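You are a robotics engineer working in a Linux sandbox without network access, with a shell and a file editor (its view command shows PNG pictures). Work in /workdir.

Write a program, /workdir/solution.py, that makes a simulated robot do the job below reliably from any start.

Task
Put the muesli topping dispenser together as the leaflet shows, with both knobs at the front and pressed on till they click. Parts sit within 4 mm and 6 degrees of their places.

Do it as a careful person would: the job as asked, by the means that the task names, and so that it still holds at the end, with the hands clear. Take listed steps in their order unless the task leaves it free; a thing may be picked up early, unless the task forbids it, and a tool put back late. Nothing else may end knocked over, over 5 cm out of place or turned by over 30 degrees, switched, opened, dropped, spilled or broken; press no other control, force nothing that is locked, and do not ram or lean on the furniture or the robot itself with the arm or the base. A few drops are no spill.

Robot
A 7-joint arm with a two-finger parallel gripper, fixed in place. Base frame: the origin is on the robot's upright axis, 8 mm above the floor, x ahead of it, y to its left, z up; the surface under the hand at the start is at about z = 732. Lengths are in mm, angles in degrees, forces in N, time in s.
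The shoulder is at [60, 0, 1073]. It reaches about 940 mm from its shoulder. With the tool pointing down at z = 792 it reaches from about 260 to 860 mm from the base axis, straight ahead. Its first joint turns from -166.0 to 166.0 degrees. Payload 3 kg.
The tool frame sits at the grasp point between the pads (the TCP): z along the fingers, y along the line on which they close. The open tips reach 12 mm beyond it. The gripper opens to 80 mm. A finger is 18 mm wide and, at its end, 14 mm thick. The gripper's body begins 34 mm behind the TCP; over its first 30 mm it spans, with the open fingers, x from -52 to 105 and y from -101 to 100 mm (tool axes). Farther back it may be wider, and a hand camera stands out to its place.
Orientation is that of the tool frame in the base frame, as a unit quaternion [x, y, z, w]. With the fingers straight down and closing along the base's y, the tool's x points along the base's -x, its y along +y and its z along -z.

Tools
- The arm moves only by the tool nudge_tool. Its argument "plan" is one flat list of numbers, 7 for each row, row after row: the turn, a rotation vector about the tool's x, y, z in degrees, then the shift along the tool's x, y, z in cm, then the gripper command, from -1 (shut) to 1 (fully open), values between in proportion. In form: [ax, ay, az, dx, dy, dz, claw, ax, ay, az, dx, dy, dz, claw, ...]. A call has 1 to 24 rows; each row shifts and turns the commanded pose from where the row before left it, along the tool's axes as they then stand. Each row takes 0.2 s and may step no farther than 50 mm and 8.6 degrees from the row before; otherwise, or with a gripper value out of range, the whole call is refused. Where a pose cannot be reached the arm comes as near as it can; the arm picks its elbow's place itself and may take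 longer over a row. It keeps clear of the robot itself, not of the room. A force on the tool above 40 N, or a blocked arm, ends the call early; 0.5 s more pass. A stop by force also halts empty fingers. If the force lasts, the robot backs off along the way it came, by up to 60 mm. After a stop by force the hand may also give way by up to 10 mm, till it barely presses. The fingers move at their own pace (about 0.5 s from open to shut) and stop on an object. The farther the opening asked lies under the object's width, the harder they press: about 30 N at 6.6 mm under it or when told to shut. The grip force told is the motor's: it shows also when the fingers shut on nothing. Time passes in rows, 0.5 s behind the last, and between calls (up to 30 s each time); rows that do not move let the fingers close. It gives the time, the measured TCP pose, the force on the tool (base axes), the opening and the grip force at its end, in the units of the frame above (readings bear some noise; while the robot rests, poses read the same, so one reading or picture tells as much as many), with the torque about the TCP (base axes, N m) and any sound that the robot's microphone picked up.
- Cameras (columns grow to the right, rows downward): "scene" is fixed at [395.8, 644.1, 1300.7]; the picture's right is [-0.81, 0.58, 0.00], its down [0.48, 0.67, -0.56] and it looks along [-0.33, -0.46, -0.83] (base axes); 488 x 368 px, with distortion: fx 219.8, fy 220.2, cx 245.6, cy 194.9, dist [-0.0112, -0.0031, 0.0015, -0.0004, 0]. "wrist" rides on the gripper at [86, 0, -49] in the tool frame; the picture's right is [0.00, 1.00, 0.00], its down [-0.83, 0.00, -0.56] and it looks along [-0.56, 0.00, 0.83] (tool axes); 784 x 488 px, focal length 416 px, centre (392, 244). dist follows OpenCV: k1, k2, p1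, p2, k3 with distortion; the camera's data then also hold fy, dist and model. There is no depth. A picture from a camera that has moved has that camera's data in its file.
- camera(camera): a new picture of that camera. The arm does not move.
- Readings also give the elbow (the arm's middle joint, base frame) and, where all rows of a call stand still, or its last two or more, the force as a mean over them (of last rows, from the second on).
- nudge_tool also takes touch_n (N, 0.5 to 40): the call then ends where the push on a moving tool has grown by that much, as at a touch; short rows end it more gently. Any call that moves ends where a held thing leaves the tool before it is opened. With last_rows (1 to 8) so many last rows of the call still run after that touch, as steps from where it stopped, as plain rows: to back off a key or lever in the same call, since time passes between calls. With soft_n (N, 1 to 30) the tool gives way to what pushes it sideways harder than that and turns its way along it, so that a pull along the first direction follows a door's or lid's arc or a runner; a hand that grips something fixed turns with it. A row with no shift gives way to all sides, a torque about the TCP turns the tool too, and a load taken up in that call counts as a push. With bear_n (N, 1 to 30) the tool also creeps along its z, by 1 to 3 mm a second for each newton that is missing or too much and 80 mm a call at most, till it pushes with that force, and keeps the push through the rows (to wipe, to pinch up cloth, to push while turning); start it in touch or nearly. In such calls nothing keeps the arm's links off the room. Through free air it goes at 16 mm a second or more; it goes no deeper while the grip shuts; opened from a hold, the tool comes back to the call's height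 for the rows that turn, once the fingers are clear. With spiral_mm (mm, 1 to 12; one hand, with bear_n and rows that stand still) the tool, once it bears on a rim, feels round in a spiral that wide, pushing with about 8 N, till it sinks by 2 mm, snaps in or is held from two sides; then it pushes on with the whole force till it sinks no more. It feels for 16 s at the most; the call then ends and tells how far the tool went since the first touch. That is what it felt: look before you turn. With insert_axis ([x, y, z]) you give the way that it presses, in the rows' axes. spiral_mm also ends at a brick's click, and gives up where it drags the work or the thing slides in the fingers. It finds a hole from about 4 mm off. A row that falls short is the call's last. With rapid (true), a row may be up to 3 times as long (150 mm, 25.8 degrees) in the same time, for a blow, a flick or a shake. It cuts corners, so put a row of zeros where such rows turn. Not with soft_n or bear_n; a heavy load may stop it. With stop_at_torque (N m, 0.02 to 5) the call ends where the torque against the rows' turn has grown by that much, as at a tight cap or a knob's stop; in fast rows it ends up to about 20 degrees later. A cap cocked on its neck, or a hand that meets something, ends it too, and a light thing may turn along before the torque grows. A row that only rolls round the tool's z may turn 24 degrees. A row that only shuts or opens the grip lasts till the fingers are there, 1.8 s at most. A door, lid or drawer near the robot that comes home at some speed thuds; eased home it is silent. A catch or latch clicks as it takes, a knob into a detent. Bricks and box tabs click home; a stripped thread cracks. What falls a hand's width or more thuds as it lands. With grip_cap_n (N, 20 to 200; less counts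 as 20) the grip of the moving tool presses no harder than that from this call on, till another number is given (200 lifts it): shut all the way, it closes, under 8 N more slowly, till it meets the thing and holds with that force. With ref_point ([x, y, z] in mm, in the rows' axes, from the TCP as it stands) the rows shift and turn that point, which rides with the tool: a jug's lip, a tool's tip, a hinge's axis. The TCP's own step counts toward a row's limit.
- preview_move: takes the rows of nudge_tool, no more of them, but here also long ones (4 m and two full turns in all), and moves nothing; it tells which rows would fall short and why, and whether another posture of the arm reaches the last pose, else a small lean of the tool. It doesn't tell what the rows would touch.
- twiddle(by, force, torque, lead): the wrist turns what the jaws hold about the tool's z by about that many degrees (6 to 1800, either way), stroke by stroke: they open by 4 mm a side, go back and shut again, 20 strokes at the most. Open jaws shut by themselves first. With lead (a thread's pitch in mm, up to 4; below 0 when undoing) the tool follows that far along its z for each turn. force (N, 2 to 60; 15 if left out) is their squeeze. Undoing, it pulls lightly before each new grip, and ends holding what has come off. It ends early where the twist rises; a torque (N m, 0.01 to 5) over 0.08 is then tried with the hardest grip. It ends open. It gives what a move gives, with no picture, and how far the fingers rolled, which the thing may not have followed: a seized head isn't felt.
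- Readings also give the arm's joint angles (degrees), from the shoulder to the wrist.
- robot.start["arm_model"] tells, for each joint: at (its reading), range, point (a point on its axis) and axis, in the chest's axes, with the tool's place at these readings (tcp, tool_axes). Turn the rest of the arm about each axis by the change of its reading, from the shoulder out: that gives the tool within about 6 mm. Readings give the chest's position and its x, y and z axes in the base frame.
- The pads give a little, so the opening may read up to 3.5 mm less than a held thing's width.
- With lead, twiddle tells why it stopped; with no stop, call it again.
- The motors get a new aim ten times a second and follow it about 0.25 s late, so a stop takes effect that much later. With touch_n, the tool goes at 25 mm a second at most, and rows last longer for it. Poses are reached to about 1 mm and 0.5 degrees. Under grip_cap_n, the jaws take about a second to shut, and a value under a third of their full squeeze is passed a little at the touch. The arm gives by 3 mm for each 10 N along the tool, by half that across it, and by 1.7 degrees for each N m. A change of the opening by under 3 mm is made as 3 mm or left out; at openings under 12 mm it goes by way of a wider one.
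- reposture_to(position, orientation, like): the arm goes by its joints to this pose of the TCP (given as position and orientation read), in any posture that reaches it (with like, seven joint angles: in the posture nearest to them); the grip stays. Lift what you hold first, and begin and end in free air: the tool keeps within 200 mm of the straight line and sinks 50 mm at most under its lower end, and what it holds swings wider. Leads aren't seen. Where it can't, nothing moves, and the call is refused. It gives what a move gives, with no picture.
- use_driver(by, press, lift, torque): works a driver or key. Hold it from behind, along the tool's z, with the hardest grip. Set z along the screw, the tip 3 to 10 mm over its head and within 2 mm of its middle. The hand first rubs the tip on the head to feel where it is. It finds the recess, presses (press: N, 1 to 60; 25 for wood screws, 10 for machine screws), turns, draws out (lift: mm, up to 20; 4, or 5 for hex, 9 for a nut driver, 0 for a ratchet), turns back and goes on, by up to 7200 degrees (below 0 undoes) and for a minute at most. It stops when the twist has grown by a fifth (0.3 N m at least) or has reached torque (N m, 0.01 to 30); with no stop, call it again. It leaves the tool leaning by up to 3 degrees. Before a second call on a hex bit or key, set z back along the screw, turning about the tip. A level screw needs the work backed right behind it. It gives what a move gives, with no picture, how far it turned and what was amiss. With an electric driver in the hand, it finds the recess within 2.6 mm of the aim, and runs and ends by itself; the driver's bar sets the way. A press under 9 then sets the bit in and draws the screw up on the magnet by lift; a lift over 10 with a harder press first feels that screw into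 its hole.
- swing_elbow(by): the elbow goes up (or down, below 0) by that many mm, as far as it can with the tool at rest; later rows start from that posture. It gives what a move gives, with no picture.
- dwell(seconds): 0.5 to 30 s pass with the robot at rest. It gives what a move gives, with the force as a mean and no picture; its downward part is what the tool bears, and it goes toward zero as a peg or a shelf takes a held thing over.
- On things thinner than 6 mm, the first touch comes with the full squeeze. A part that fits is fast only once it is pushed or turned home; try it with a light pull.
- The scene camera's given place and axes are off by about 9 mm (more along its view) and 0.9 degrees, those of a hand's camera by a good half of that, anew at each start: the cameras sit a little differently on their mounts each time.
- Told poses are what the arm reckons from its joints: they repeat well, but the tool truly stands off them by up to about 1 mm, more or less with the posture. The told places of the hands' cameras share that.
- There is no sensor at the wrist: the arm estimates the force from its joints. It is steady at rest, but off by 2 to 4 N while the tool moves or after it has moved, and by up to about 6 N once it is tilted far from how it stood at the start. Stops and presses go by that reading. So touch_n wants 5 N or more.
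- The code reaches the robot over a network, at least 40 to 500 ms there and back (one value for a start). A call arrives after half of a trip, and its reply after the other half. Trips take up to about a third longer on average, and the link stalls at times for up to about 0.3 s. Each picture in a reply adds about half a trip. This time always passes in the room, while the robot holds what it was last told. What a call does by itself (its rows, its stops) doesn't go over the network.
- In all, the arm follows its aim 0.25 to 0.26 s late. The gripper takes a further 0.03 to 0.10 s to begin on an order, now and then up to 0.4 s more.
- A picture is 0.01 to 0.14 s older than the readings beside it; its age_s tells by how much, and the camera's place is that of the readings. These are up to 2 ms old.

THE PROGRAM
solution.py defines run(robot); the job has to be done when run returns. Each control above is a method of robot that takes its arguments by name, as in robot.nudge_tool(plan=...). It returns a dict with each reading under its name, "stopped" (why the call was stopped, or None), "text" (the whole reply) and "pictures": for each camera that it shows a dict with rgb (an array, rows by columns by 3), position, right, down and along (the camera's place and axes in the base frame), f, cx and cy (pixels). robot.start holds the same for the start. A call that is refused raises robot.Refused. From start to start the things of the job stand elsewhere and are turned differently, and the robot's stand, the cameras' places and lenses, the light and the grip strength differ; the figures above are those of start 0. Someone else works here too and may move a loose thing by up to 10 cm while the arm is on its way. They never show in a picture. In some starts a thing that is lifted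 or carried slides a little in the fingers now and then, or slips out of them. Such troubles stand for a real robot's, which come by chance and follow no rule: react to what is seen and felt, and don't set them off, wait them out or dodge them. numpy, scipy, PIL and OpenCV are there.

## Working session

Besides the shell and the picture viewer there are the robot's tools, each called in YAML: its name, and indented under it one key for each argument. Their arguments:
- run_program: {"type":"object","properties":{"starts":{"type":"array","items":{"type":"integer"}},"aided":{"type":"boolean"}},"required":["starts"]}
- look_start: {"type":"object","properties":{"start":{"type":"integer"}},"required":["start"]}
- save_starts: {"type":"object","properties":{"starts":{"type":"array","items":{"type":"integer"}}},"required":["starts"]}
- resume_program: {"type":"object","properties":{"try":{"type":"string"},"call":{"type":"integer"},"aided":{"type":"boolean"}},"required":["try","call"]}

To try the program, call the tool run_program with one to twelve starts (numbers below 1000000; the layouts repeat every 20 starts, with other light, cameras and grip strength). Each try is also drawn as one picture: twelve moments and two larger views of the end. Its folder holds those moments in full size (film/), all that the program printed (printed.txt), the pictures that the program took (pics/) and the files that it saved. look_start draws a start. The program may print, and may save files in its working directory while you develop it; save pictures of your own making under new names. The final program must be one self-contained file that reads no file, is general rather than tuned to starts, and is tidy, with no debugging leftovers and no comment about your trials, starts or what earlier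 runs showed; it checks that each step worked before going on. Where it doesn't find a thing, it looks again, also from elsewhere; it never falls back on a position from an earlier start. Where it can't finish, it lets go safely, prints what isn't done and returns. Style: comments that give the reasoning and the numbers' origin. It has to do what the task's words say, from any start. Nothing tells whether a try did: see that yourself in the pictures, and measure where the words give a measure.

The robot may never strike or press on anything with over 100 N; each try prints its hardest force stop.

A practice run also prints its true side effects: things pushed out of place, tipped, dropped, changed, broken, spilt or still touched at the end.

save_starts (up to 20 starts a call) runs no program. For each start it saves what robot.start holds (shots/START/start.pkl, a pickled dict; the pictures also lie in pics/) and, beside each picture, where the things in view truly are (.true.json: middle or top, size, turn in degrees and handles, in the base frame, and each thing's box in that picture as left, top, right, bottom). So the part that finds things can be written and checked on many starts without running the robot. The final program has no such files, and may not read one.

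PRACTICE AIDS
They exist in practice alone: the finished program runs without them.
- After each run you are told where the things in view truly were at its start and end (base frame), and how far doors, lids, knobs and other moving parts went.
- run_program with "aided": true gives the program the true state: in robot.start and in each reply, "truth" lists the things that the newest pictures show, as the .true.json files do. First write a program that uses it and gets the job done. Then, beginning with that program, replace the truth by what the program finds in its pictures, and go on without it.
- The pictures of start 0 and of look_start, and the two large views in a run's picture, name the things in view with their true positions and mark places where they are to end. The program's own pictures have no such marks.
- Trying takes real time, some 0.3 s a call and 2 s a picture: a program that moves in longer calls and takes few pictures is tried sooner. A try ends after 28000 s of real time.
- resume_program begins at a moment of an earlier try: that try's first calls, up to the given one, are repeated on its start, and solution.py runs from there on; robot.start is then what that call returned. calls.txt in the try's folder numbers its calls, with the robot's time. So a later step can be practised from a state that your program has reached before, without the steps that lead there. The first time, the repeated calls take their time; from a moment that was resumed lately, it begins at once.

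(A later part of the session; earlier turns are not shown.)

```bash
cd /workdir && ls && ls dev src && wc -l src/*.py && cat src/10_geometry.py src/20_shape.py
```

```text
__pycache__
build.sh
dev
pics
runs
shots
solution.py
src
start0
dev:
brief.sh
cal0.json
cal21.json
cal23.json
cal26.json
cal30.json
cal33.json
cal34.json
cal35.json
cal4.json
calb21.json
calb23.json
calb26.json
calb30.json
calb33.json
calb34.json
calb35.json
calb4.json
collect.py
crops.py
debug.py
drop.py
ed.py
fallen.pkl
fallen.py
fit_f.py
fit_parts.py
fit_stand.py
fit_stand2.py
g2.py
geo.py
io_.py
kin.py
lay.py
lib0.py
lib1.py
mont.py
old
run1.py
run2.py
run3.py
run4.py
show.py
t_bare.py
t_cal.py
t_design.py
t_f.py
t_fall.py
t_lev.py
t_park.py
t_parts.py
t_plan.py
t_plan2.py
t_stand.py

src:
10_geometry.py
20_shape.py
30_vision.py
40_scene.py
50_arm.py
55_grasp.py
60_job.py
  124 src/10_geometry.py
  221 src/20_shape.py
  256 src/30_vision.py
  236 src/40_scene.py
  226 src/50_arm.py
  157 src/55_grasp.py
  426 src/60_job.py
 1646 total
import copy
import itertools
from functools import cached_property

import cv2
import numpy as np
from scipy.ndimage import maximum_filter
from scipy.spatial.transform import Rotation

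# ---------------------------------------------------------------- geometry

EX, EY, UP = np.eye(3)


def unit(v):
    v = np.asarray(v, float)
    return v / np.maximum(np.linalg.norm(v, axis=-1, keepdims=True), 1e-9)


def turn(rotvec):
    """Rotation matrix of a rotation vector in degrees."""
    return Rotation.from_rotvec(rotvec, degrees=True).as_matrix()


def rotvec_of(R):
    return Rotation.from_matrix(R).as_rotvec(degrees=True)


def heading(v):
    return float(np.degrees(np.arctan2(v[1], v[0])))


def wrap(angle, period=360.0):
    return (angle + period / 2) % period - period / 2


def angle_between(a, b):
    return float(np.degrees(np.arccos(np.clip(unit(a) @ unit(b), -1, 1))))


def turn_onto(a, b):
    """The smallest rotation that takes direction a to direction b."""
    return turn(unit(np.cross(a, b)) * angle_between(a, b))


class Pose:
    """A rigid transform. `a @ b` chains two, calling one maps points."""

    def __init__(self, p=(0, 0, 0), R=None):
        self.p = np.array(p, float)
        self.R = np.eye(3) if R is None else np.array(R, float)

    def __matmul__(self, other):
        return Pose(self.p + self.R @ other.p, self.R @ other.R)

    def __call__(self, points):
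        return np.asarray(points, float) @ self.R.T + self.p

    def inv(self):
        return Pose(-self.p @ self.R, self.R.T)

    def moved(self, shift):
        return Pose(self.p + shift, self.R)

    def rolled(self, angle):
        """Turned about its own z."""
        return Pose(self.p, self.R @ turn(angle * UP))

    def gap(self, other):
        return float(np.linalg.norm(self.p - other.p))

    def angle_to(self, other):
        return float(np.degrees(np.arccos(np.clip((np.sum(self.R * other.R) - 1) / 2, -1, 1))))


class Boxes:
    """Oriented boxes, one a row: centre, half sizes, axes."""

    def __init__(self, rows=()):
        self.rows = np.reshape(rows, (-1, 15)).astype(float)
        self.centres, self.halves = self.rows[:, :3], self.rows[:, 3:6]
        self.axes = self.rows[:, 6:].reshape(-1, 3, 3)

    def __add__(self, other):
        return Boxes(np.vstack([self.rows, other.rows]))

    def placed(self, pose, scale=1.0, grow=0.0):
        axes = (pose.R @ self.axes).reshape(-1, 9)
        return Boxes(np.hstack([pose(self.centres * scale), self.halves * scale + grow, axes]))

    def hide(self, points, eye):
        """Which points lie behind a box. Boxes count 0.4 mm smaller, so as not to hide their own edges."""
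        start = (eye - self.centres)[:, None] @ self.axes
        ray = (points - eye) @ self.axes + 1e-9
        half = self.halves[:, None] - 0.4
        a, b = (-half - start) / ray, (half - start) / ray
        enter, leave = np.minimum(a, b).max(2), np.maximum(a, b).min(2)
        return np.any((enter < leave) & (enter < 1) & (leave > 0), axis=0)

    def span(self, direction):
        """Least and greatest extent along a direction."""
        radii = (np.abs(direction @ self.axes) * self.halves).sum(1)
        return (self.centres @ direction - radii).min(), (self.centres @ direction + radii).max()

    def clearance(self, other):
        """The smallest gap to the other boxes, by the separating axis test; below 0 they overlap."""
        i, j = np.indices((len(self.rows), len(other.rows))).reshape(2, -1)
        A, B = self.axes[i].transpose(0, 2, 1), other.axes[j].transpose(0, 2, 1)
        tests = np.concatenate([A, B, unit(np.cross(A[:, :, None], B[:, None]).reshape(-1, 9, 3) + 1e-6)], 1)
        gaps = (np.abs(tests @ (self.centres[i] - other.centres[j])[..., None])
                - np.abs(tests @ self.axes[i]) @ self.halves[i, :, None]
                - np.abs(tests @ other.axes[j]) @ other.halves[j, :, None])
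        return float(gaps.max(1).min(initial=1e3))


def box(x0, x1, y0, y1, z0, z1, yaw=0.0):
    low, high, R = np.array([x0, y0, z0]), np.array([x1, y1, z1]), turn(yaw * UP)
    return Boxes([*R @ (low + high) / 2, *np.abs(high - low) / 2, *R.ravel()])


def post(half, z0, z1):
    return box(-half, half, -half, half, z0, z1)


# ---------------------------------------------------------------- the parts
#
# Sizes are those of the kit at scale 1, measured by fitting these edges to hand camera pictures.
# The kit as a whole is a few percent larger or smaller; that scale is measured on the stand.
# A shape's origin is the middle of its foot, and z points up when it stands on the tray.

SHELF_TOP = 78
BAY_X, BAY_Y = 52, 5  # middles of the shelf's two holes; the stand's front is its -y
HALF = 28  # half the width of chute, hopper and lid
SPOUT, COLLAR, PLUG = 22, 9, 8  # how deep chute, hopper and lid sink into what bears them
AXLE_HEIGHT = 44  # of a wheel's axis over its chute's foot: slots end at 40, the shaft's radius is 4
PADDLES = (10, 54)  # along the wheel, from the end of its short stub
KNOB_BORE = 14  # how far a knob that has clicked is on its shaft
REST_HOLE_X, REST_HOLE_FLOOR = 52, 6  # the two holes in the wheels' wooden rest


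class Shape:
    """The edges that a camera can see on a thing, boxes that block the view, and a hull to stay out of.

    An edge sample is a row: point, direction, radius. A radius other than 0 marks the outline
    of a cylinder, which lies that far beside the axis whatever the viewpoint.
    """

    def __init__(self, height, period, hull, spacing):
        self.height = height
        self.period = period  # it looks the same again after this turn about z
        self.hull = hull
        self.spacing = spacing
        self.edges = np.zeros((0, 7))
        self.solid = Boxes()

    def line(self, a, b, radius=0.0):
        a, b = np.array(a, float), np.array(b, float)
        n = max(1, round(np.linalg.norm(b - a) / self.spacing))
        rows = [[*(a + (b - a) * (i + 0.5) / n), *unit(b - a), radius] for i in range(n)]
        self.edges = np.vstack([self.edges, rows])

    def rect(self, x0, x1, y0, y1, z, corner=0.0):
        for y in (y0, y1):
            self.line((x0 + corner, y, z), (x1 - corner, y, z))
        for x in (x0, x1):
            self.line((x, y0 + corner, z), (x, y1 - corner, z))

    def square(self, half, z, corner=0.0):
        self.rect(-half, half, -half, half, z, corner)

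    def circle(self, radius, z, x=0.0):
        angles = np.linspace(0, 2 * np.pi, max(8, round(2 * np.pi * radius / self.spacing)), endpoint=False)
        rows = [[x + radius * c, radius * s, z, -s, c, 0, 0] for c, s in zip(np.cos(angles), np.sin(angles))]
        self.edges = np.vstack([self.edges, rows])

    def cylinder(self, radius, z0, z1):
        for side in (-1, 1):
            self.line((0, 0, z0), (0, 0, z1), side * radius)
        for yaw in (0, 45, 90, 135):  # four slabs make up the inscribed octagon
            self.solid += box(-0.92 * radius, 0.92 * radius, -0.38 * radius, 0.38 * radius, z0, z1, yaw)


def stand_shape():
    plate, wall = box(-99, 99, -68.7, 68.7, 0, 11.7), box(-90, 90, 42, 56, 0, 77.5)
    shape = Shape(SHELF_TOP, 360, plate + wall + box(-90, 90, -27, 56, 70, SHELF_TOP), spacing=7)
    under, top, hole = 70.3, 77.5, 21.55  # the shelf's edges are bevelled
    shape.rect(-99, 99, -68.7, 68.7, 11.7)
    shape.solid += plate + wall + box(hole - BAY_X, BAY_X - hole, -26.8, 56, under, top)
    shape.solid += box(-90, 90, -26.8, BAY_Y - hole, under, top) + box(-90, 90, BAY_Y + hole, 56, under, top)
    for z in (under, top):
        shape.rect(-90, 90, -26.8, 56, z)
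    for side in (-1, 1):
        x = side * BAY_X
        shape.rect(x - 33.7, x + 33.7, -65.5, -46.1, 13.1)  # the label, which marks the front
        shape.solid += box(x + side * hole, side * 90, -26.8, 56, under, top)
        for z in (under, top):
            shape.rect(x - hole, x + hole, BAY_Y - hole, BAY_Y + hole, z)
    return shape


def chute_shape():
    shape = Shape(72, 180, post(HALF, SPOUT, 72) + post(21, 0, SPOUT), spacing=5)
    inner, slot, mouth, floor = 24.4, 4.75, 10, 25.4
    shape.square(HALF, SPOUT)
    shape.square(17.3, floor, corner=2)
    for half in (12.7, 16.1):  # the spout tapers to this mouth
        shape.square(half, 0, corner=2)
    shape.solid += post(HALF, SPOUT, floor) + post(19, 8, SPOUT) + post(16, 0, 8)
    for a in (-1, 1):
        shape.solid += box(a * inner, a * HALF, -HALF, HALF, SPOUT, 72)
        shape.solid += box(-HALF, HALF, a * inner, a * HALF, SPOUT, 40)
        for face in (inner, HALF):
            shape.line((a * face, -face, 72), (a * face, face, 72))
            shape.line((-slot, a * face, 40), (slot, a * face, 40))
    for a, b in itertools.product((-1, 1), repeat=2):  # the four halves of the slotted walls
        shape.line((b * HALF, a * HALF, SPOUT), (b * HALF, a * HALF, 72))
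        shape.solid += box(b * slot, b * HALF, a * inner, a * HALF, SPOUT, 67)
        shape.solid += box(b * mouth, b * HALF, a * inner, a * HALF, SPOUT, 72)
        for face in (inner, HALF):
            shape.line((b * slot, a * face, 40), (b * slot, a * face, 67))
            shape.line((b * slot, a * face, 67), (b * mouth, a * face, 72))
            shape.line((b * mouth, a * face, 72), (b * face, a * face, 72))
    return shape


def wheel_shape():
    low, high = PADDLES
    shape = Shape(80, 60, post(17.5, low, high) + post(4, 0, 80), spacing=4)
    shape.cylinder(4, high, 79)
    shape.cylinder(4, 1, low)
    shape.circle(2.8, 80)
    shape.solid += post(5.5, low, high)
    for yaw in range(0, 360, 60):
        R = turn(yaw * UP)
        shape.solid += box(0, 17.2, -1.35, 1.35, low, high, yaw)
        for face in (-1.35, 1.35):
            shape.line(R @ (17.2, face, low), R @ (17.2, face, high))
            for z in PADDLES:
                shape.line(R @ (8, face, z), R @ (17.2, face, z))
    return shape


def knob_shape():
    shape = Shape(22, 30, post(15.5, 0, 22), spacing=2.5)
    shape.cylinder(15.2, 0, 20)
    shape.circle(15, 0)
    shape.circle(15, 20)
    shape.circle(13.2, 22)  # the face is chamfered
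    shape.circle(4.7, 0)  # the bore
    return shape


def hopper_shape():
    shape = Shape(114, 90, post(HALF, COLLAR, 114) + post(24, 0, COLLAR), spacing=5)
    inner = 24.9
    for half, z in ((HALF, 114), (inner, 114), (HALF, 14.8), (HALF, COLLAR), (22.2, 0), (19.8, 0)):
        shape.square(half, z, corner=4)
    for a, b, side in itertools.product((-1, 1), repeat=3):  # outlines of the rounded corners
        shape.line((a * inner, b * inner, COLLAR), (a * inner, b * inner, 114), side * (HALF - inner))
    shape.solid += post(22.2, 0, COLLAR)
    for yaw in (0, 90):
        shape.solid += box(-inner, inner, -HALF, HALF, COLLAR, 114, yaw)
    return shape


def lid_shape():
    shape = Shape(30, 90, post(HALF, PLUG, 11) + post(24.5, 0, PLUG) + post(9, 11, 30), spacing=4)
    shape.square(27.9, 10.3, corner=2)
    shape.square(22.5, 0, corner=3)
    shape.solid += post(27.9, PLUG, 10.3) + post(22.5, 0, PLUG)
    shape.cylinder(9.1, 11, 27.7)
    shape.circle(9.1, 27.7)
    shape.circle(7.1, 30)
    return shape


def rest_shape():
    """The wooden block that the wheels stand in."""
    shape = Shape(16, 180, box(-85, 85, -26, 26, 0, 16), spacing=7)
    shape.solid = shape.hull
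    shape.rect(-85, 85, -26, 26, 16)
    for side in (-1, 1):
        shape.circle(5, 16, side * REST_HOLE_X)
    return shape


def pads_shape():
    """The faces that the fully open fingers turn to the camera, in the tool frame."""
    shape = Shape(0, 360, Boxes(), spacing=1)
    for side in (-1, 1):
        for y in (49.45, 54.3):  # the black pad's back and the finger's back
            shape.line((9, side * y, -5), (9, side * y, 8))
        shape.line((9, side * 41, 9.6), (9, side * 52, 9.6))
        shape.line((9, side * 41.5, -5.5), (9, side * 48, -5.5))
    return shape


SHAPES = {"stand": stand_shape(), "chute": chute_shape(), "wheel": wheel_shape(), "knob": knob_shape(),
          "hopper": hopper_shape(), "lid": lid_shape(), "rest": rest_shape(), "pads": pads_shape()}


class Thing:
    def __init__(self, kind, pose, scale):
        self.kind, self.shape, self.pose, self.scale = kind, SHAPES[kind], pose, scale

    def at(self, pose):
        return Thing(self.kind, pose, self.scale)

    def point(self, x, y, z):
        return self.pose(np.array([x, y, z]) * self.scale)

    @property
    def middle(self):
        return self.point(0, 0, self.shape.height / 2)

    @property
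    def hull(self):
        return self.shape.hull.placed(self.pose, self.scale)

    @property
    def solid(self):
        return self.shape.solid.placed(self.pose, self.scale)

    def outline(self, eye, which=slice(None)):
        """Where its edge samples lie as seen from `eye`, and their directions."""
        edges = self.shape.edges[which]
        points, directions = self.pose(edges[:, :3] * self.scale), edges[:, 3:6] @ self.pose.R.T
        if edges[:, 6].any():
            points = points + edges[:, 6:] * self.scale * unit(np.cross(directions, points - eye))
        return points, directions


def fingers(width):
    """The fingers in the tool frame: 18 x 14 mm at the tip, thickening to 21 x 27 mm at the root."""
    boxes = Boxes()
    for z0, z1, thick, wide in ((-8, 12, 15, 18), (-20, -8, 22, 21), (-36, -20, 27, 21)):
        for side in (-1, 1):
            boxes += box(-wide / 2, wide / 2, side * width / 2, side * (width / 2 + thick), z0, z1)
    return boxes


# The gripper's body as told, and a generous box for the camera and the wrist behind it.
HAND = box(-52, 105, -101, 101, -64, -34) + box(-60, 125, -104, 104, -200, -64)
```

```bash
cd /workdir && cat src/30_vision.py
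```

```text
# ---------------------------------------------------------------- pictures

# The hand camera's told place on the tool; its axes are the picture's right, down and along.
TOLD_MOUNT = Pose((86.4, 0.2, -48.4), turn(-34.25 * EY) @ turn(90 * UP))
# Pictures bear out 0.6 to 0.9 of the edges of a thing that is there, and up to 0.4 by chance.
FOUND, STILL_THERE, CHANCE, GONE = 0.55, 0.45, 0.4, 0.3
HEADINGS = 12  # level edges are sorted by their heading into this many classes


class View:
    """One picture of the hand camera, with its colour gradients."""

    def __init__(self, picture, tool, mount, blockers):
        self.tool, self.mount, self.camera = tool, mount, tool @ mount
        self.blockers = blockers.placed(tool, grow=2.0)  # the fingers and what they hold
        self.f = picture["f"]
        self.centre = np.array([picture["cx"], picture["cy"]]) - 0.5
        # In logarithms an edge is as strong in shadow as in light; the 40 keeps the grain of
        # the darkest areas from counting as edges.
        self.colour = cv2.GaussianBlur(np.log(np.asarray(picture["rgb"], np.float32) + 40), (0, 0), 0.6)
        self.size = np.array(self.colour.shape[1::-1])
        self.gx = cv2.Sobel(self.colour, -1, 1, 0, scale=1 / 8)
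        self.gy = cv2.Sobel(self.colour, -1, 0, 1, scale=1 / 8)
        # Most of a picture is plain surface, so the median gradient measures the grain.
        self.grain = max(0.003, float(np.median(np.linalg.norm(self.gx[::3, ::3], axis=2))))

    def project(self, points, camera=None):
        camera = camera or self.camera
        q = (points - camera.p) @ camera.R
        return q[..., :2] / np.maximum(q[..., 2:], 1.0) * self.f + self.centre

    def inside(self, uv, margin=3):
        return np.all((uv > margin) & (uv < self.size - 1 - margin), axis=-1)

    def strength(self, gradient):
        """0 for grain, 1 for a sure edge, however strong."""
        return gradient ** 2 / (gradient ** 2 + (3 * self.grain) ** 2)

    def visible(self, thing, others):
        """Which of a thing's edge samples this picture can show."""
        eye = self.camera.p
        points, directions = thing.outline(eye)
        end_on = np.abs((unit(points - eye) * directions).sum(1)) > 0.97
        hidden = (thing.solid + others + self.blockers).hide(points, eye)
        return self.inside(self.project(points)) & ~end_on & ~hidden

    def edges_near(self, thing, which, reach, camera=None):
        """Looks across each edge sample, `reach` px to both sides.

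        Returns the samples' pixels and normals, and the offsets and strengths of the edges met.
        """
        camera = camera or self.camera
        points, directions = thing.outline(camera.p, which)
        uv = self.project(points, camera)
        tangent = unit(self.project(points + directions, camera) - uv)
        normal = tangent[:, ::-1] * (1, -1)
        steps = np.arange(-reach - 1, reach + 2)
        line = uv[:, None] + steps[:, None] * normal[:, None]
        gx = gy = 0
        for side in (-1.5, 0, 1.5):  # averaging along the edge lifts faint ones out of the grain
            at = (line + side * tangent[:, None]).astype(np.float32)
            gx = gx + cv2.remap(self.gx, at, None, cv2.INTER_LINEAR) / 3
            gy = gy + cv2.remap(self.gy, at, None, cv2.INTER_LINEAR) / 3
        nx, ny = normal[:, :1, None], normal[:, 1:, None]
        across = np.linalg.norm(gx * nx + gy * ny, axis=2)
        along = np.linalg.norm(gx * ny - gy * nx, axis=2)[:, 1:-1]
        left, mid, right = across[:, :-2], across[:, 1:-1], across[:, 2:]
        peak = (mid > left) & (mid >= right) & (along < 0.35 * mid)
        offset = steps[1:-1] + 0.5 * (right - left) / np.maximum(2 * mid - left - right, 1e-9) * peak
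        return uv, normal, offset, peak * self.strength(mid)

    @cached_property
    def green(self):
        """For each pixel, 0 to 1. The wheels' green is 30 % and more over their red and blue."""
        red, green, blue = self.colour.transpose(2, 0, 1)
        return np.clip((green - np.maximum(red, blue)) / 0.12, 0, 1)

    @cached_property
    def features(self):
        """For each pixel, 0 to 255: is there an edge of each heading nearby, taken as level; is it green."""
        xx, xy, yy = (cv2.GaussianBlur(np.einsum("ijk,ijk->ij", a, b), (0, 0), 0.9)
                      for a, b in ((self.gx, self.gx), (self.gx, self.gy), (self.gy, self.gy)))
        strength = self.strength(np.sqrt(np.hypot(xx - yy, 2 * xy)))
        angle = np.arctan2(2 * xy, xx - yy) / 2
        nx, ny = np.cos(angle), np.sin(angle)
        v, u = np.indices(angle.shape)
        nz = -(nx * (u - self.centre[0]) + ny * (v - self.centre[1])) / self.f
        plane = np.dstack([nx, ny, nz]) @ self.camera.R.T  # normal of the plane through eye and edge
        runs = np.round(np.degrees(np.arctan2(plane[..., 0], -plane[..., 1]))).astype(int) % 180
        misfit = wrap(np.arange(180)[:, None] - np.arange(HEADINGS) * 180 / HEADINGS, 180)
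        shares = (255 * np.exp(-(misfit / 15) ** 4)).astype(np.float32)
        edges = cv2.dilate((shares[runs] * strength[..., None]).astype(np.uint8), np.ones((3, 3)))
        return cv2.blur(np.dstack([edges, (255 * self.green).astype(np.uint8)]), (3, 3))


def support(thing, views, others=Boxes()):
    """The share of a thing's visible edges that the pictures bear out, and how many samples that rests on."""
    found = [np.zeros(0)]
    for view in views:
        which = view.visible(thing, others)
        if which.any():
            offset, strength = view.edges_near(thing, which, 4)[2:]
            # 0.8 px for the picture and 0.3 mm for the model.
            tolerance = 0.8 + 0.3 * view.f / np.linalg.norm(thing.middle - view.camera.p)
            found.append((strength * np.exp(-0.5 * (offset / tolerance) ** 2)).max(1))
    found = np.concatenate(found)
    return float(found.sum() / (len(found) + 2)), len(found)


def evidence(thing, views, others):
    """The length of edge borne out beyond chance. Of two look-alikes this favours the one that explains more."""
    share, count = support(thing, views, others)
    return (share - CHANCE) * count * thing.shape.spacing


def greenness(wheel, views, others):
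    """How green the pictures are where the wheel's paddles should be, 0 to 1; NaN if those are hidden."""
    grid = itertools.product((-8, 0, 8), (-8, 0, 8), np.linspace(PADDLES[0] + 5, PADDLES[1] - 5, 6))
    points, green = wheel.pose(np.array(list(grid)) * wheel.scale), []
    for view in views:
        uv = view.project(points)
        hidden = (others.placed(Pose(), grow=1.5) + view.blockers).hide(points, view.camera.p)
        u, v = np.rint(uv[view.inside(uv) & ~hidden]).astype(int).T
        green.extend(view.green[v, u])
    return np.mean(green) if len(green) >= 8 else np.nan


def fit(thing, views, others, shift=(0, 0, 0), tilt=(0, 0, 0), size=0.0, mount=(0, 0), frame=None):
    """Moves a thing's edges onto those in the pictures.

    shift (mm), tilt (degrees) along and about the axes of `frame`, size (a share) and mount (mm,
    degrees of the camera on the tool) tell how unsure each is; 0 holds it fixed.
    Returns the fitted thing and the correction of the camera's mount, in the tool frame.
    """
    frame = frame or Pose(thing.middle)
    spread = np.array([*shift, *tilt, size, *np.repeat(mount, 3)], float)
    basis = np.diag(spread)[spread > 0]
    local = frame.inv() @ thing.pose

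    def state(x):
        d = x @ basis
        pose = frame @ Pose(d[:3], turn(d[3:6])) @ local
        return Thing(thing.kind, pose, thing.scale * (1 + d[6])), Pose(d[7:10], turn(d[10:]))

    def measure(x, reach):
        """The edges near the samples, and by how many px each unknown moves the samples across them."""
        (now, *varied), errors = zip(*[state(x + dx) for dx in 0.01 * np.eye(len(x) + 1, len(x), -1)])
        rows = [(np.zeros((1, len(x))), *np.zeros((2, 1, 2 * reach + 1)))]
        for view in views:
            which = view.visible(now, others)
            if which.any():
                camera, *cameras = [view.tool @ error @ view.mount for error in errors]
                uv, normal, offset, strength = view.edges_near(now, which, reach, camera)
                moved = np.array([view.project(t.outline(c.p, which)[0], c) for t, c in zip(varied, cameras)])
                rows.append((((moved - uv) * normal).sum(2).T / 0.01, offset, strength))
        return [np.vstack(column) for column in zip(*rows)]

    # Parallel edges make many false minima, so two rounds of random search come first.
    x, rng = np.zeros(len(basis)), np.random.default_rng(0)
    doubt = np.linalg.norm(measure(x, 1)[0], axis=1).mean()  # in px
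    for width in (1.0, 0.35):
        reach, blur = int(np.clip(3 * width * doubt, 6, 70)), max(1.2, 0.2 * width * doubt)
        J, _, strength = measure(x, reach)
        J, strength = J[::1 + len(J) // 250], strength[::1 + len(J) // 250]
        steps = np.arange(2 * reach + 1)
        near = (strength[:, None] * np.exp(-0.5 * ((steps[:, None] - steps) / blur) ** 2)).max(2)
        near[:, [0, -1]] = 0
        trials = rng.normal(0, width, (2500, len(x))) * np.linspace(0, 2, 2500)[:, None] ** 0.5
        index = np.clip(np.rint(trials @ J.T).astype(int) + reach, 0, 2 * reach)
        scores = near[np.arange(len(J)), index].mean(1) - 0.004 * ((x + trials) ** 2).sum(1)
        x = x + trials[scores.argmax()]
    for tolerances in ((3.0, 2.2, 1.6), (1.6, 1.2, 1.0, 1.0)):
        J, offset, strength = measure(x, 6)
        dx, rows = np.zeros(len(x)), np.arange(len(J))
        for tolerance in tolerances:
            weights = strength * np.exp(-0.5 * ((offset - (J @ dx)[:, None]) / tolerance) ** 2)
            best = weights.argmax(1)
            weighted = J.T * weights[rows, best] / tolerance ** 2
            dx = np.linalg.solve(weighted @ J + np.eye(len(x)), weighted @ offset[rows, best] - x)
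        x = x + dx
    return state(x)


def tumble(thing, views, others):
    """The best fit among the attitudes near a guess: end for end, on its next side, or leaning on something."""
    body = Pose(thing.shape.hull.centres[0] * thing.scale)
    leans = np.random.default_rng(0).normal(0, 9, (10, 3))
    best = (evidence(thing, views, others), thing)
    for rotvec in (*leans[:5], 180 * EX, 180 * EY, 90 * UP, *leans[5:], 180 * EX, 0 * UP):
        guess = thing.at(best[1].pose @ body @ Pose(R=turn(rotvec)) @ body.inv())
        for width in (3, 1.5):
            guess = fit(guess, views, others, [width] * 3, [1.5 * width] * 3)[0]
        best = max(best, (evidence(guess, views, others), guess), key=lambda pair: pair[0])
    return best[1]


class Plan:
    """The pictures' features laid onto level planes over a square of the table."""

    def __init__(self, views, centre, reach, cell=2.0):
        self.views, self.cell = views, cell
        self.corner = np.asarray(centre[:2]) - reach
        self.n = int(2 * reach / cell)
        self.planes = {}

    def plane(self, z):
        """Only what truly lies at height z falls on the same cell in all pictures."""
        z = 3 * round(z / 3)
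        if z not in self.planes:
            xy = self.corner + self.cell * np.indices((self.n, self.n)).transpose(1, 2, 0)
            total, count = 0, 0
            for view in self.views:
                uv = view.project(np.dstack([xy, np.full(xy.shape[:2], z)]))
                total = total + cv2.remap(view.features, uv.astype(np.float32), None, cv2.INTER_NEAREST).astype(np.uint16)
                count = count + view.inside(uv, 0)
            count = np.maximum(count, min(2, len(self.views))).astype(np.uint16)
            self.planes[z] = (total // count[..., None]).astype(np.uint8).transpose(2, 0, 1).copy()
        return self.planes[z]

    def candidates(self, model, levels, count):
        """The likeliest places for `model`, which rests on z = 0, shifted, turned and set on one of the levels."""
        eye = 1e4 * UP
        points, directions = model.outline(eye)
        level = np.flatnonzero((np.abs(directions[:, 2]) < 0.2) & ~model.solid.hide(points + 0.8 * UP, eye))
        level = level[np.linspace(0, len(level) - 1, min(len(level), 70)).astype(int)]
        points, directions = points[level], directions[level]
        radius = np.linalg.norm(points[:, :2], axis=1).max()
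        pad, n = int(radius / self.cell) + 2, self.n
        period = model.shape.period if abs(model.pose.R[2, 2]) > 0.99 else 360
        # Turning by one step moves the outermost edge by two cells.
        yaws = np.linspace(0, period, int(np.ceil(np.radians(period) * radius / 2 / self.cell)), endpoint=False)
        cases = list(itertools.product(levels, yaws))
        best, best_case = np.zeros((2, n - 2 * pad, n - 2 * pad), np.uint16)

        def under(point, feature):
            i, j = np.rint(point[:2] / self.cell).astype(int)
            return self.plane(point[2])[feature, pad + i:n - pad + i, pad + j:n - pad + j]

        for case, (z, yaw) in enumerate(cases):
            pose, score = Pose(z * UP).rolled(yaw), np.zeros_like(best)
            runs = np.degrees(np.arctan2(directions[:, 1], directions[:, 0])) + yaw
            for point, feature in zip(pose(points), np.rint(runs * HEADINGS / 180).astype(int) % HEADINGS):
                score += under(point, feature)
            if model.kind == "wheel":  # its level edges are short, but it is green
                score = score // 255 * under(pose(model.point(0, 0, np.mean(PADDLES))), HEADINGS)
            best_case[score > best] = case
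            np.maximum(best, score, out=best)
        peaks = np.argwhere((best == maximum_filter(best, 1 + int(radius / self.cell))) & (best > 64 * len(points)))
        found = []
        for i, j in sorted(peaks.tolist(), key=lambda peak: -int(best[tuple(peak)]))[:count]:
            z, yaw = cases[best_case[i, j]]
            place = (*self.corner + self.cell * np.array([i + pad, j + pad]), z)
            found.append(model.at(Pose(place).rolled(yaw) @ model.pose))
        return found
```

```bash
cd /workdir && cat src/40_scene.py
```

```text
# ---------------------------------------------------------------- what stands where

LEFT, RIGHT = -1, 1
# The leaflet's steps 2 to 6. Within a step the bay farther from that part's tray comes first,
# so that nothing is carried over a part just fitted.
STEPS = [("chute", RIGHT), ("chute", LEFT), ("wheel", LEFT), ("wheel", RIGHT), ("knob", LEFT), ("knob", RIGHT),
         ("hopper", RIGHT), ("hopper", LEFT), ("lid", LEFT), ("lid", RIGHT)]
KIT = {"chute": 2, "wheel": 2, "knob": 2, "hopper": 2, "lid": 2, "rest": 1}
# For each part: what bears it, and where on that its foot belongs.
SEATS = {"chute": ("stand", (BAY_X, BAY_Y, SHELF_TOP - SPOUT)),
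         "wheel": ("chute", (0, np.mean(PADDLES), AXLE_HEIGHT)),
         "knob": ("wheel", (0, 0, SHAPES["wheel"].height - KNOB_BORE)),
         "hopper": ("chute", (0, 0, SHAPES["chute"].height - COLLAR)),
         "lid": ("hopper", (0, 0, SHAPES["hopper"].height - PLUG))}
# How a part may come to lie after a fall, as turns from upright.
FALLEN = {"chute": (90 * EX, 90 * EY, 180 * EX), "wheel": (90 * EX,), "knob": (90 * EX, 180 * EX),
          "hopper": (90 * EX, 180 * EX), "lid": (138 * EX, 180 * EX), "rest": ()}


class Setback(Exception):
    """A step did not work out; the job looks again and plans anew."""


def misfit(part, seat):
    """How far a part is from a seat, in mm at its middle and in degrees."""
    distance = float(np.linalg.norm(part.middle - part.at(seat).middle))
    if part.kind in ("wheel", "knob"):  # these turn freely on their axis
        return distance, angle_between(part.pose.R[:, 2], seat.R[:, 2])
    return distance, min(part.pose.angle_to(seat.rolled(a)) for a in range(0, 360, part.shape.period))


class Scene:
    """The stand, the parts in their seats, the loose ones, and the one in the hand."""

    def __init__(self, stand):
        self.stand = stand
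        self.anchor = stand.pose  # each new measurement starts from here, so that errors don't add up
        self.seated = {}  # by step
        self.loose = []
        self.held = None  # its pose is in the tool frame
        self.clicked = set()  # bays whose knob has been heard to click
        self.suspected = set()  # steps whose part one picture has failed to show
        self.doubts = []  # places where a thing has gone missing
        self.backdrop = []  # the first views, with all parts masked out
        self.trays = []  # their middles
        self.bare = []  # places on the table or a tray where there is room for a part

    @property
    def table(self):
        return self.stand.pose.p[2]

    def things(self):
        return [self.stand, *self.seated.values(), *self.loose]

    def solids(self, but=None):
        return sum((t.solid for t in self.things() if t is not but), Boxes())

    def hulls(self, but=None):
        return sum((t.hull for t in self.things() if t is not but), Boxes())

    def ground(self, height):
        """The table, with a layer of that height for the trays: their floors are 4 mm high, their rims 12."""
        return post(2000, self.table - 50, self.table + height)

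    def leaflet(self):
        """Room to stay out of behind the stand, where the leaflet is pitched like a tent, 260 mm high."""
        return box(-320, 320, 0, 200, 0, 280).placed(self.anchor @ Pose(190 * EY, turn(-19 * EX)))

    def missing(self, kind):
        return KIT[kind] - sum(t.kind == kind for t in [*self.things(), self.held] if t)

    def bearer(self, step):
        kind = SEATS[step[0]][0]
        return self.stand if kind == "stand" else self.seated.get((kind, step[1]))

    def seat(self, step):
        """Where a step's part belongs: on its bearer as that really sits, and square to the stand."""
        kind, bay = step
        x, y, z = SEATS[kind][1]
        R = self.stand.pose.R
        return Pose(self.bearer(step).point(bay * x, y, z), R @ turn(90 * EX) if kind in ("wheel", "knob") else R)

    def forget(self, thing):
        self.loose = [t for t in self.loose if t is not thing]
        self.seated = {step: t for step, t in self.seated.items() if t is not thing}

    def lose(self, thing):
        self.forget(thing)
        self.doubts.append(thing.middle)

    def follow(self, thing, views, older=()):
        """Updates a thing's pose. Returns its support in the views, or NaN if it is hidden.

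        Older views only add depth. A single view can be matched in several ways, so a move of
        more than a millimetre or so counts only where it fits clearly better.
        """
        others, frame = self.solids(but=thing), Pose(thing.middle, thing.pose.R)
        if support(thing, views, others)[1] < 0.15 * len(thing.shape.edges):
            return np.nan
        rise, roll = {"wheel": (0.5, 15), "knob": (1.5, 0), "stand": (0.3, 0.3)}.get(thing.kind, (0.3, 1))
        best = fit(thing, [*older, *views], others, (0.7, 0.7, rise), (0, 0, roll), frame=frame)[0]
        share = support(best, views, others)[0]
        if share < 0.7:
            rise, lean = (0.3, 0) if thing is self.stand else (3, 1.5)
            moved = fit(thing, [*older, *views], others, (3, 3, rise), (lean, lean, 2 * roll), frame=frame)[0]
            if support(moved, views, others)[0] > share + 0.12:
                best, share = moved, support(moved, views, others)[0]
        if share >= STILL_THERE:
            thing.pose = best.pose
        return share

    def move_stand(self, pose):
        """Puts the stand there, with all its parts in their seats."""
        self.stand.pose = pose
        for step in STEPS:
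            if step in self.seated and self.bearer(step):
                self.seated[step].pose = self.seat(step)

    def check_seats(self, views, older=(), final=False):
        """Measures the stand and every part on it. False if the stand itself is gone.

        A single picture can only raise a doubt; views from several sides have the final say.
        """
        self.move_stand(self.anchor)
        stand_share = self.follow(self.stand, views, older)
        self.move_stand(self.stand.pose)
        if self.stand.pose.gap(self.anchor) > 2.5 or self.stand.pose.angle_to(self.anchor) > 1.5:
            self.anchor = self.stand.pose
        steps = [step for step in STEPS if step in self.seated]
        shares = {self.seated[step]: self.in_seat(self.seated[step], step, views, older) for step in steps}
        shares[self.stand] = stand_share
        for step in reversed(steps):  # a part that sits right vouches for its half hidden bearer
            if step[0] != "wheel" and shares[self.seated[step]] >= FOUND:
                shares[self.bearer(step)] = 1
        if shares[self.stand] < STILL_THERE:
            return False
        for step in steps:
            part = self.seated[step]
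            if final and (shares[part] < STILL_THERE or not self.bearer(step)):
                self.lose(part)
            elif shares[part] < GONE and step not in self.suspected:
                self.suspected.add(step)
                self.doubts.append(part.middle)
        return True

    def in_seat(self, part, step, views, older=()):
        """Measures a part at its seat. Returns its support, 0 if it sits askew, or NaN if it is hidden."""
        part.pose = self.seat(step)
        if part.kind == "wheel":  # the slots fix its place better than the few edges that show
            return greenness(part, views, self.solids(but=part))
        share = self.follow(part, views, older)
        if self.sits(part, step):
            return share
        part.pose = self.seat(step)
        return 0

    def sits(self, part, step):
        """Stricter than the task's 4 mm and 6 degrees. A knob shares its wheel's 2.5 mm of end play."""
        distance, angle = misfit(part, self.seat(step))
        return distance < (3.6 if part.kind in ("wheel", "knob") else 2.8) and angle < 4

    def check_loose(self, view):
        """Notes loose things that are in plain view and no longer where they were."""
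        for thing in list(self.loose):
            near = np.linalg.norm(thing.middle - view.camera.p) < 450
            share, count = support(thing, [view], self.solids(but=thing))
            if near and share < GONE and count > 0.3 * len(thing.shape.edges) and self.follow(thing, [view]) < GONE:
                self.lose(thing)

    def search(self, views, centre, fallen):
        """Looks for all missing parts within 230 mm of `centre`, upright or, if asked, also fallen."""
        plan = Plan(views, centre, 280)
        self.search_seats(views)
        guesses = [guess for kind in KIT if self.missing(kind) for guess in self.guesses(kind, plan, fallen)]
        while guesses:  # best first, since each find hides part of the others and takes up room
            others = self.solids()
            best = guesses.pop(int(np.argmax([evidence(guess, views, others) for guess in guesses])))
            if self.missing(best.kind) and self.credible(best, views):
                self.add(best)
                self.search_seats(views)
        self.note_bare_places(plan)

    def guesses(self, kind, plan, fallen):
        views, others, scale = plan.views, self.solids(), self.stand.scale
        # Table or tray; the stand's plate or a hole in the rest; the rest's top; a seat; the shelf.
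        levels = self.table + np.array([2, 11, 20, (SHELF_TOP - SPOUT) * scale, SHELF_TOP * scale])
        guesses = []
        for attitude in (0 * UP, *(FALLEN[kind] if fallen else ())):
            model = Thing(kind, Pose(R=turn(attitude)), scale)
            model.pose.p -= (*model.middle[:2], model.solid.span(UP)[0] if attitude.any() else 0)
            tilt = (3, 3, 4) if attitude.any() else (0, 0, {"wheel": 20, "knob": 0}.get(kind, 4))
            guesses += [fit(c, views, others, (2, 2, 5), tilt)[0] for c in plan.candidates(model, levels, 5)]
        guesses.sort(key=lambda guess: -evidence(guess, views, others))
        return guesses[:8] + [tumble(guess, views, others) for guess in guesses[:3] if fallen]

    def credible(self, guess, views):
        """Well borne out, not by edges that were there all along, and not inside something else."""
        (share, count), (old_share, old_count) = support(guess, views, self.solids()), support(guess, self.backdrop)
        enough = 0.5 * len(guess.shape.edges)
        if share < FOUND or count < enough or old_count > enough and old_share > 0.75 * share:
            return False
        room = sum((t.solid for t in self.things() if {t.kind, guess.kind} != {"wheel", "rest"}), self.ground(-2))
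        return guess.solid.clearance(room) > -2

    def vacancies(self):
        """Empty seats that a missing part may be in. A knob counts as fitted only if it has clicked."""
        for kind, bay in STEPS:
            if (kind, bay) not in self.seated and self.bearer((kind, bay)) and self.missing(kind):
                if kind != "knob" or bay in self.clicked:
                    yield kind, bay

    def add(self, part):
        for step in self.vacancies():
            if step[0] == part.kind and self.sits(part, step):
                self.seated[step] = part.at(self.seat(step))
                return
        self.loose.append(part)

    def search_seats(self, views):
        """Finds missing parts that are in a seat after all."""
        for step in self.vacancies():
            part = Thing(step[0], self.seat(step), self.stand.scale)
            if self.in_seat(part, step, views) >= STILL_THERE:
                self.seated[step] = part

    def note_bare_places(self, plan):
        """Places with no edge within 32 mm. Only near parts, so that the floor beyond the table doesn't count."""
        edges = cv2.blur((plan.plane(self.table)[:HEADINGS].max(0) > 90).astype(np.float32), (7, 7)) > 0.3
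        room = cv2.distanceTransform(np.uint8(~edges), cv2.DIST_L2, 3) * plan.cell
        for cell in np.argwhere(room[::5, ::5] > 32) * 5:
            place = np.array([*plan.corner + plan.cell * cell, self.table])
            seen = sum(view.inside(view.project(place), 30) for view in plan.views) >= 2
            if seen and any(np.linalg.norm((t.middle - place)[:2]) < 130 for t in self.loose):
                self.bare.append(place)
```

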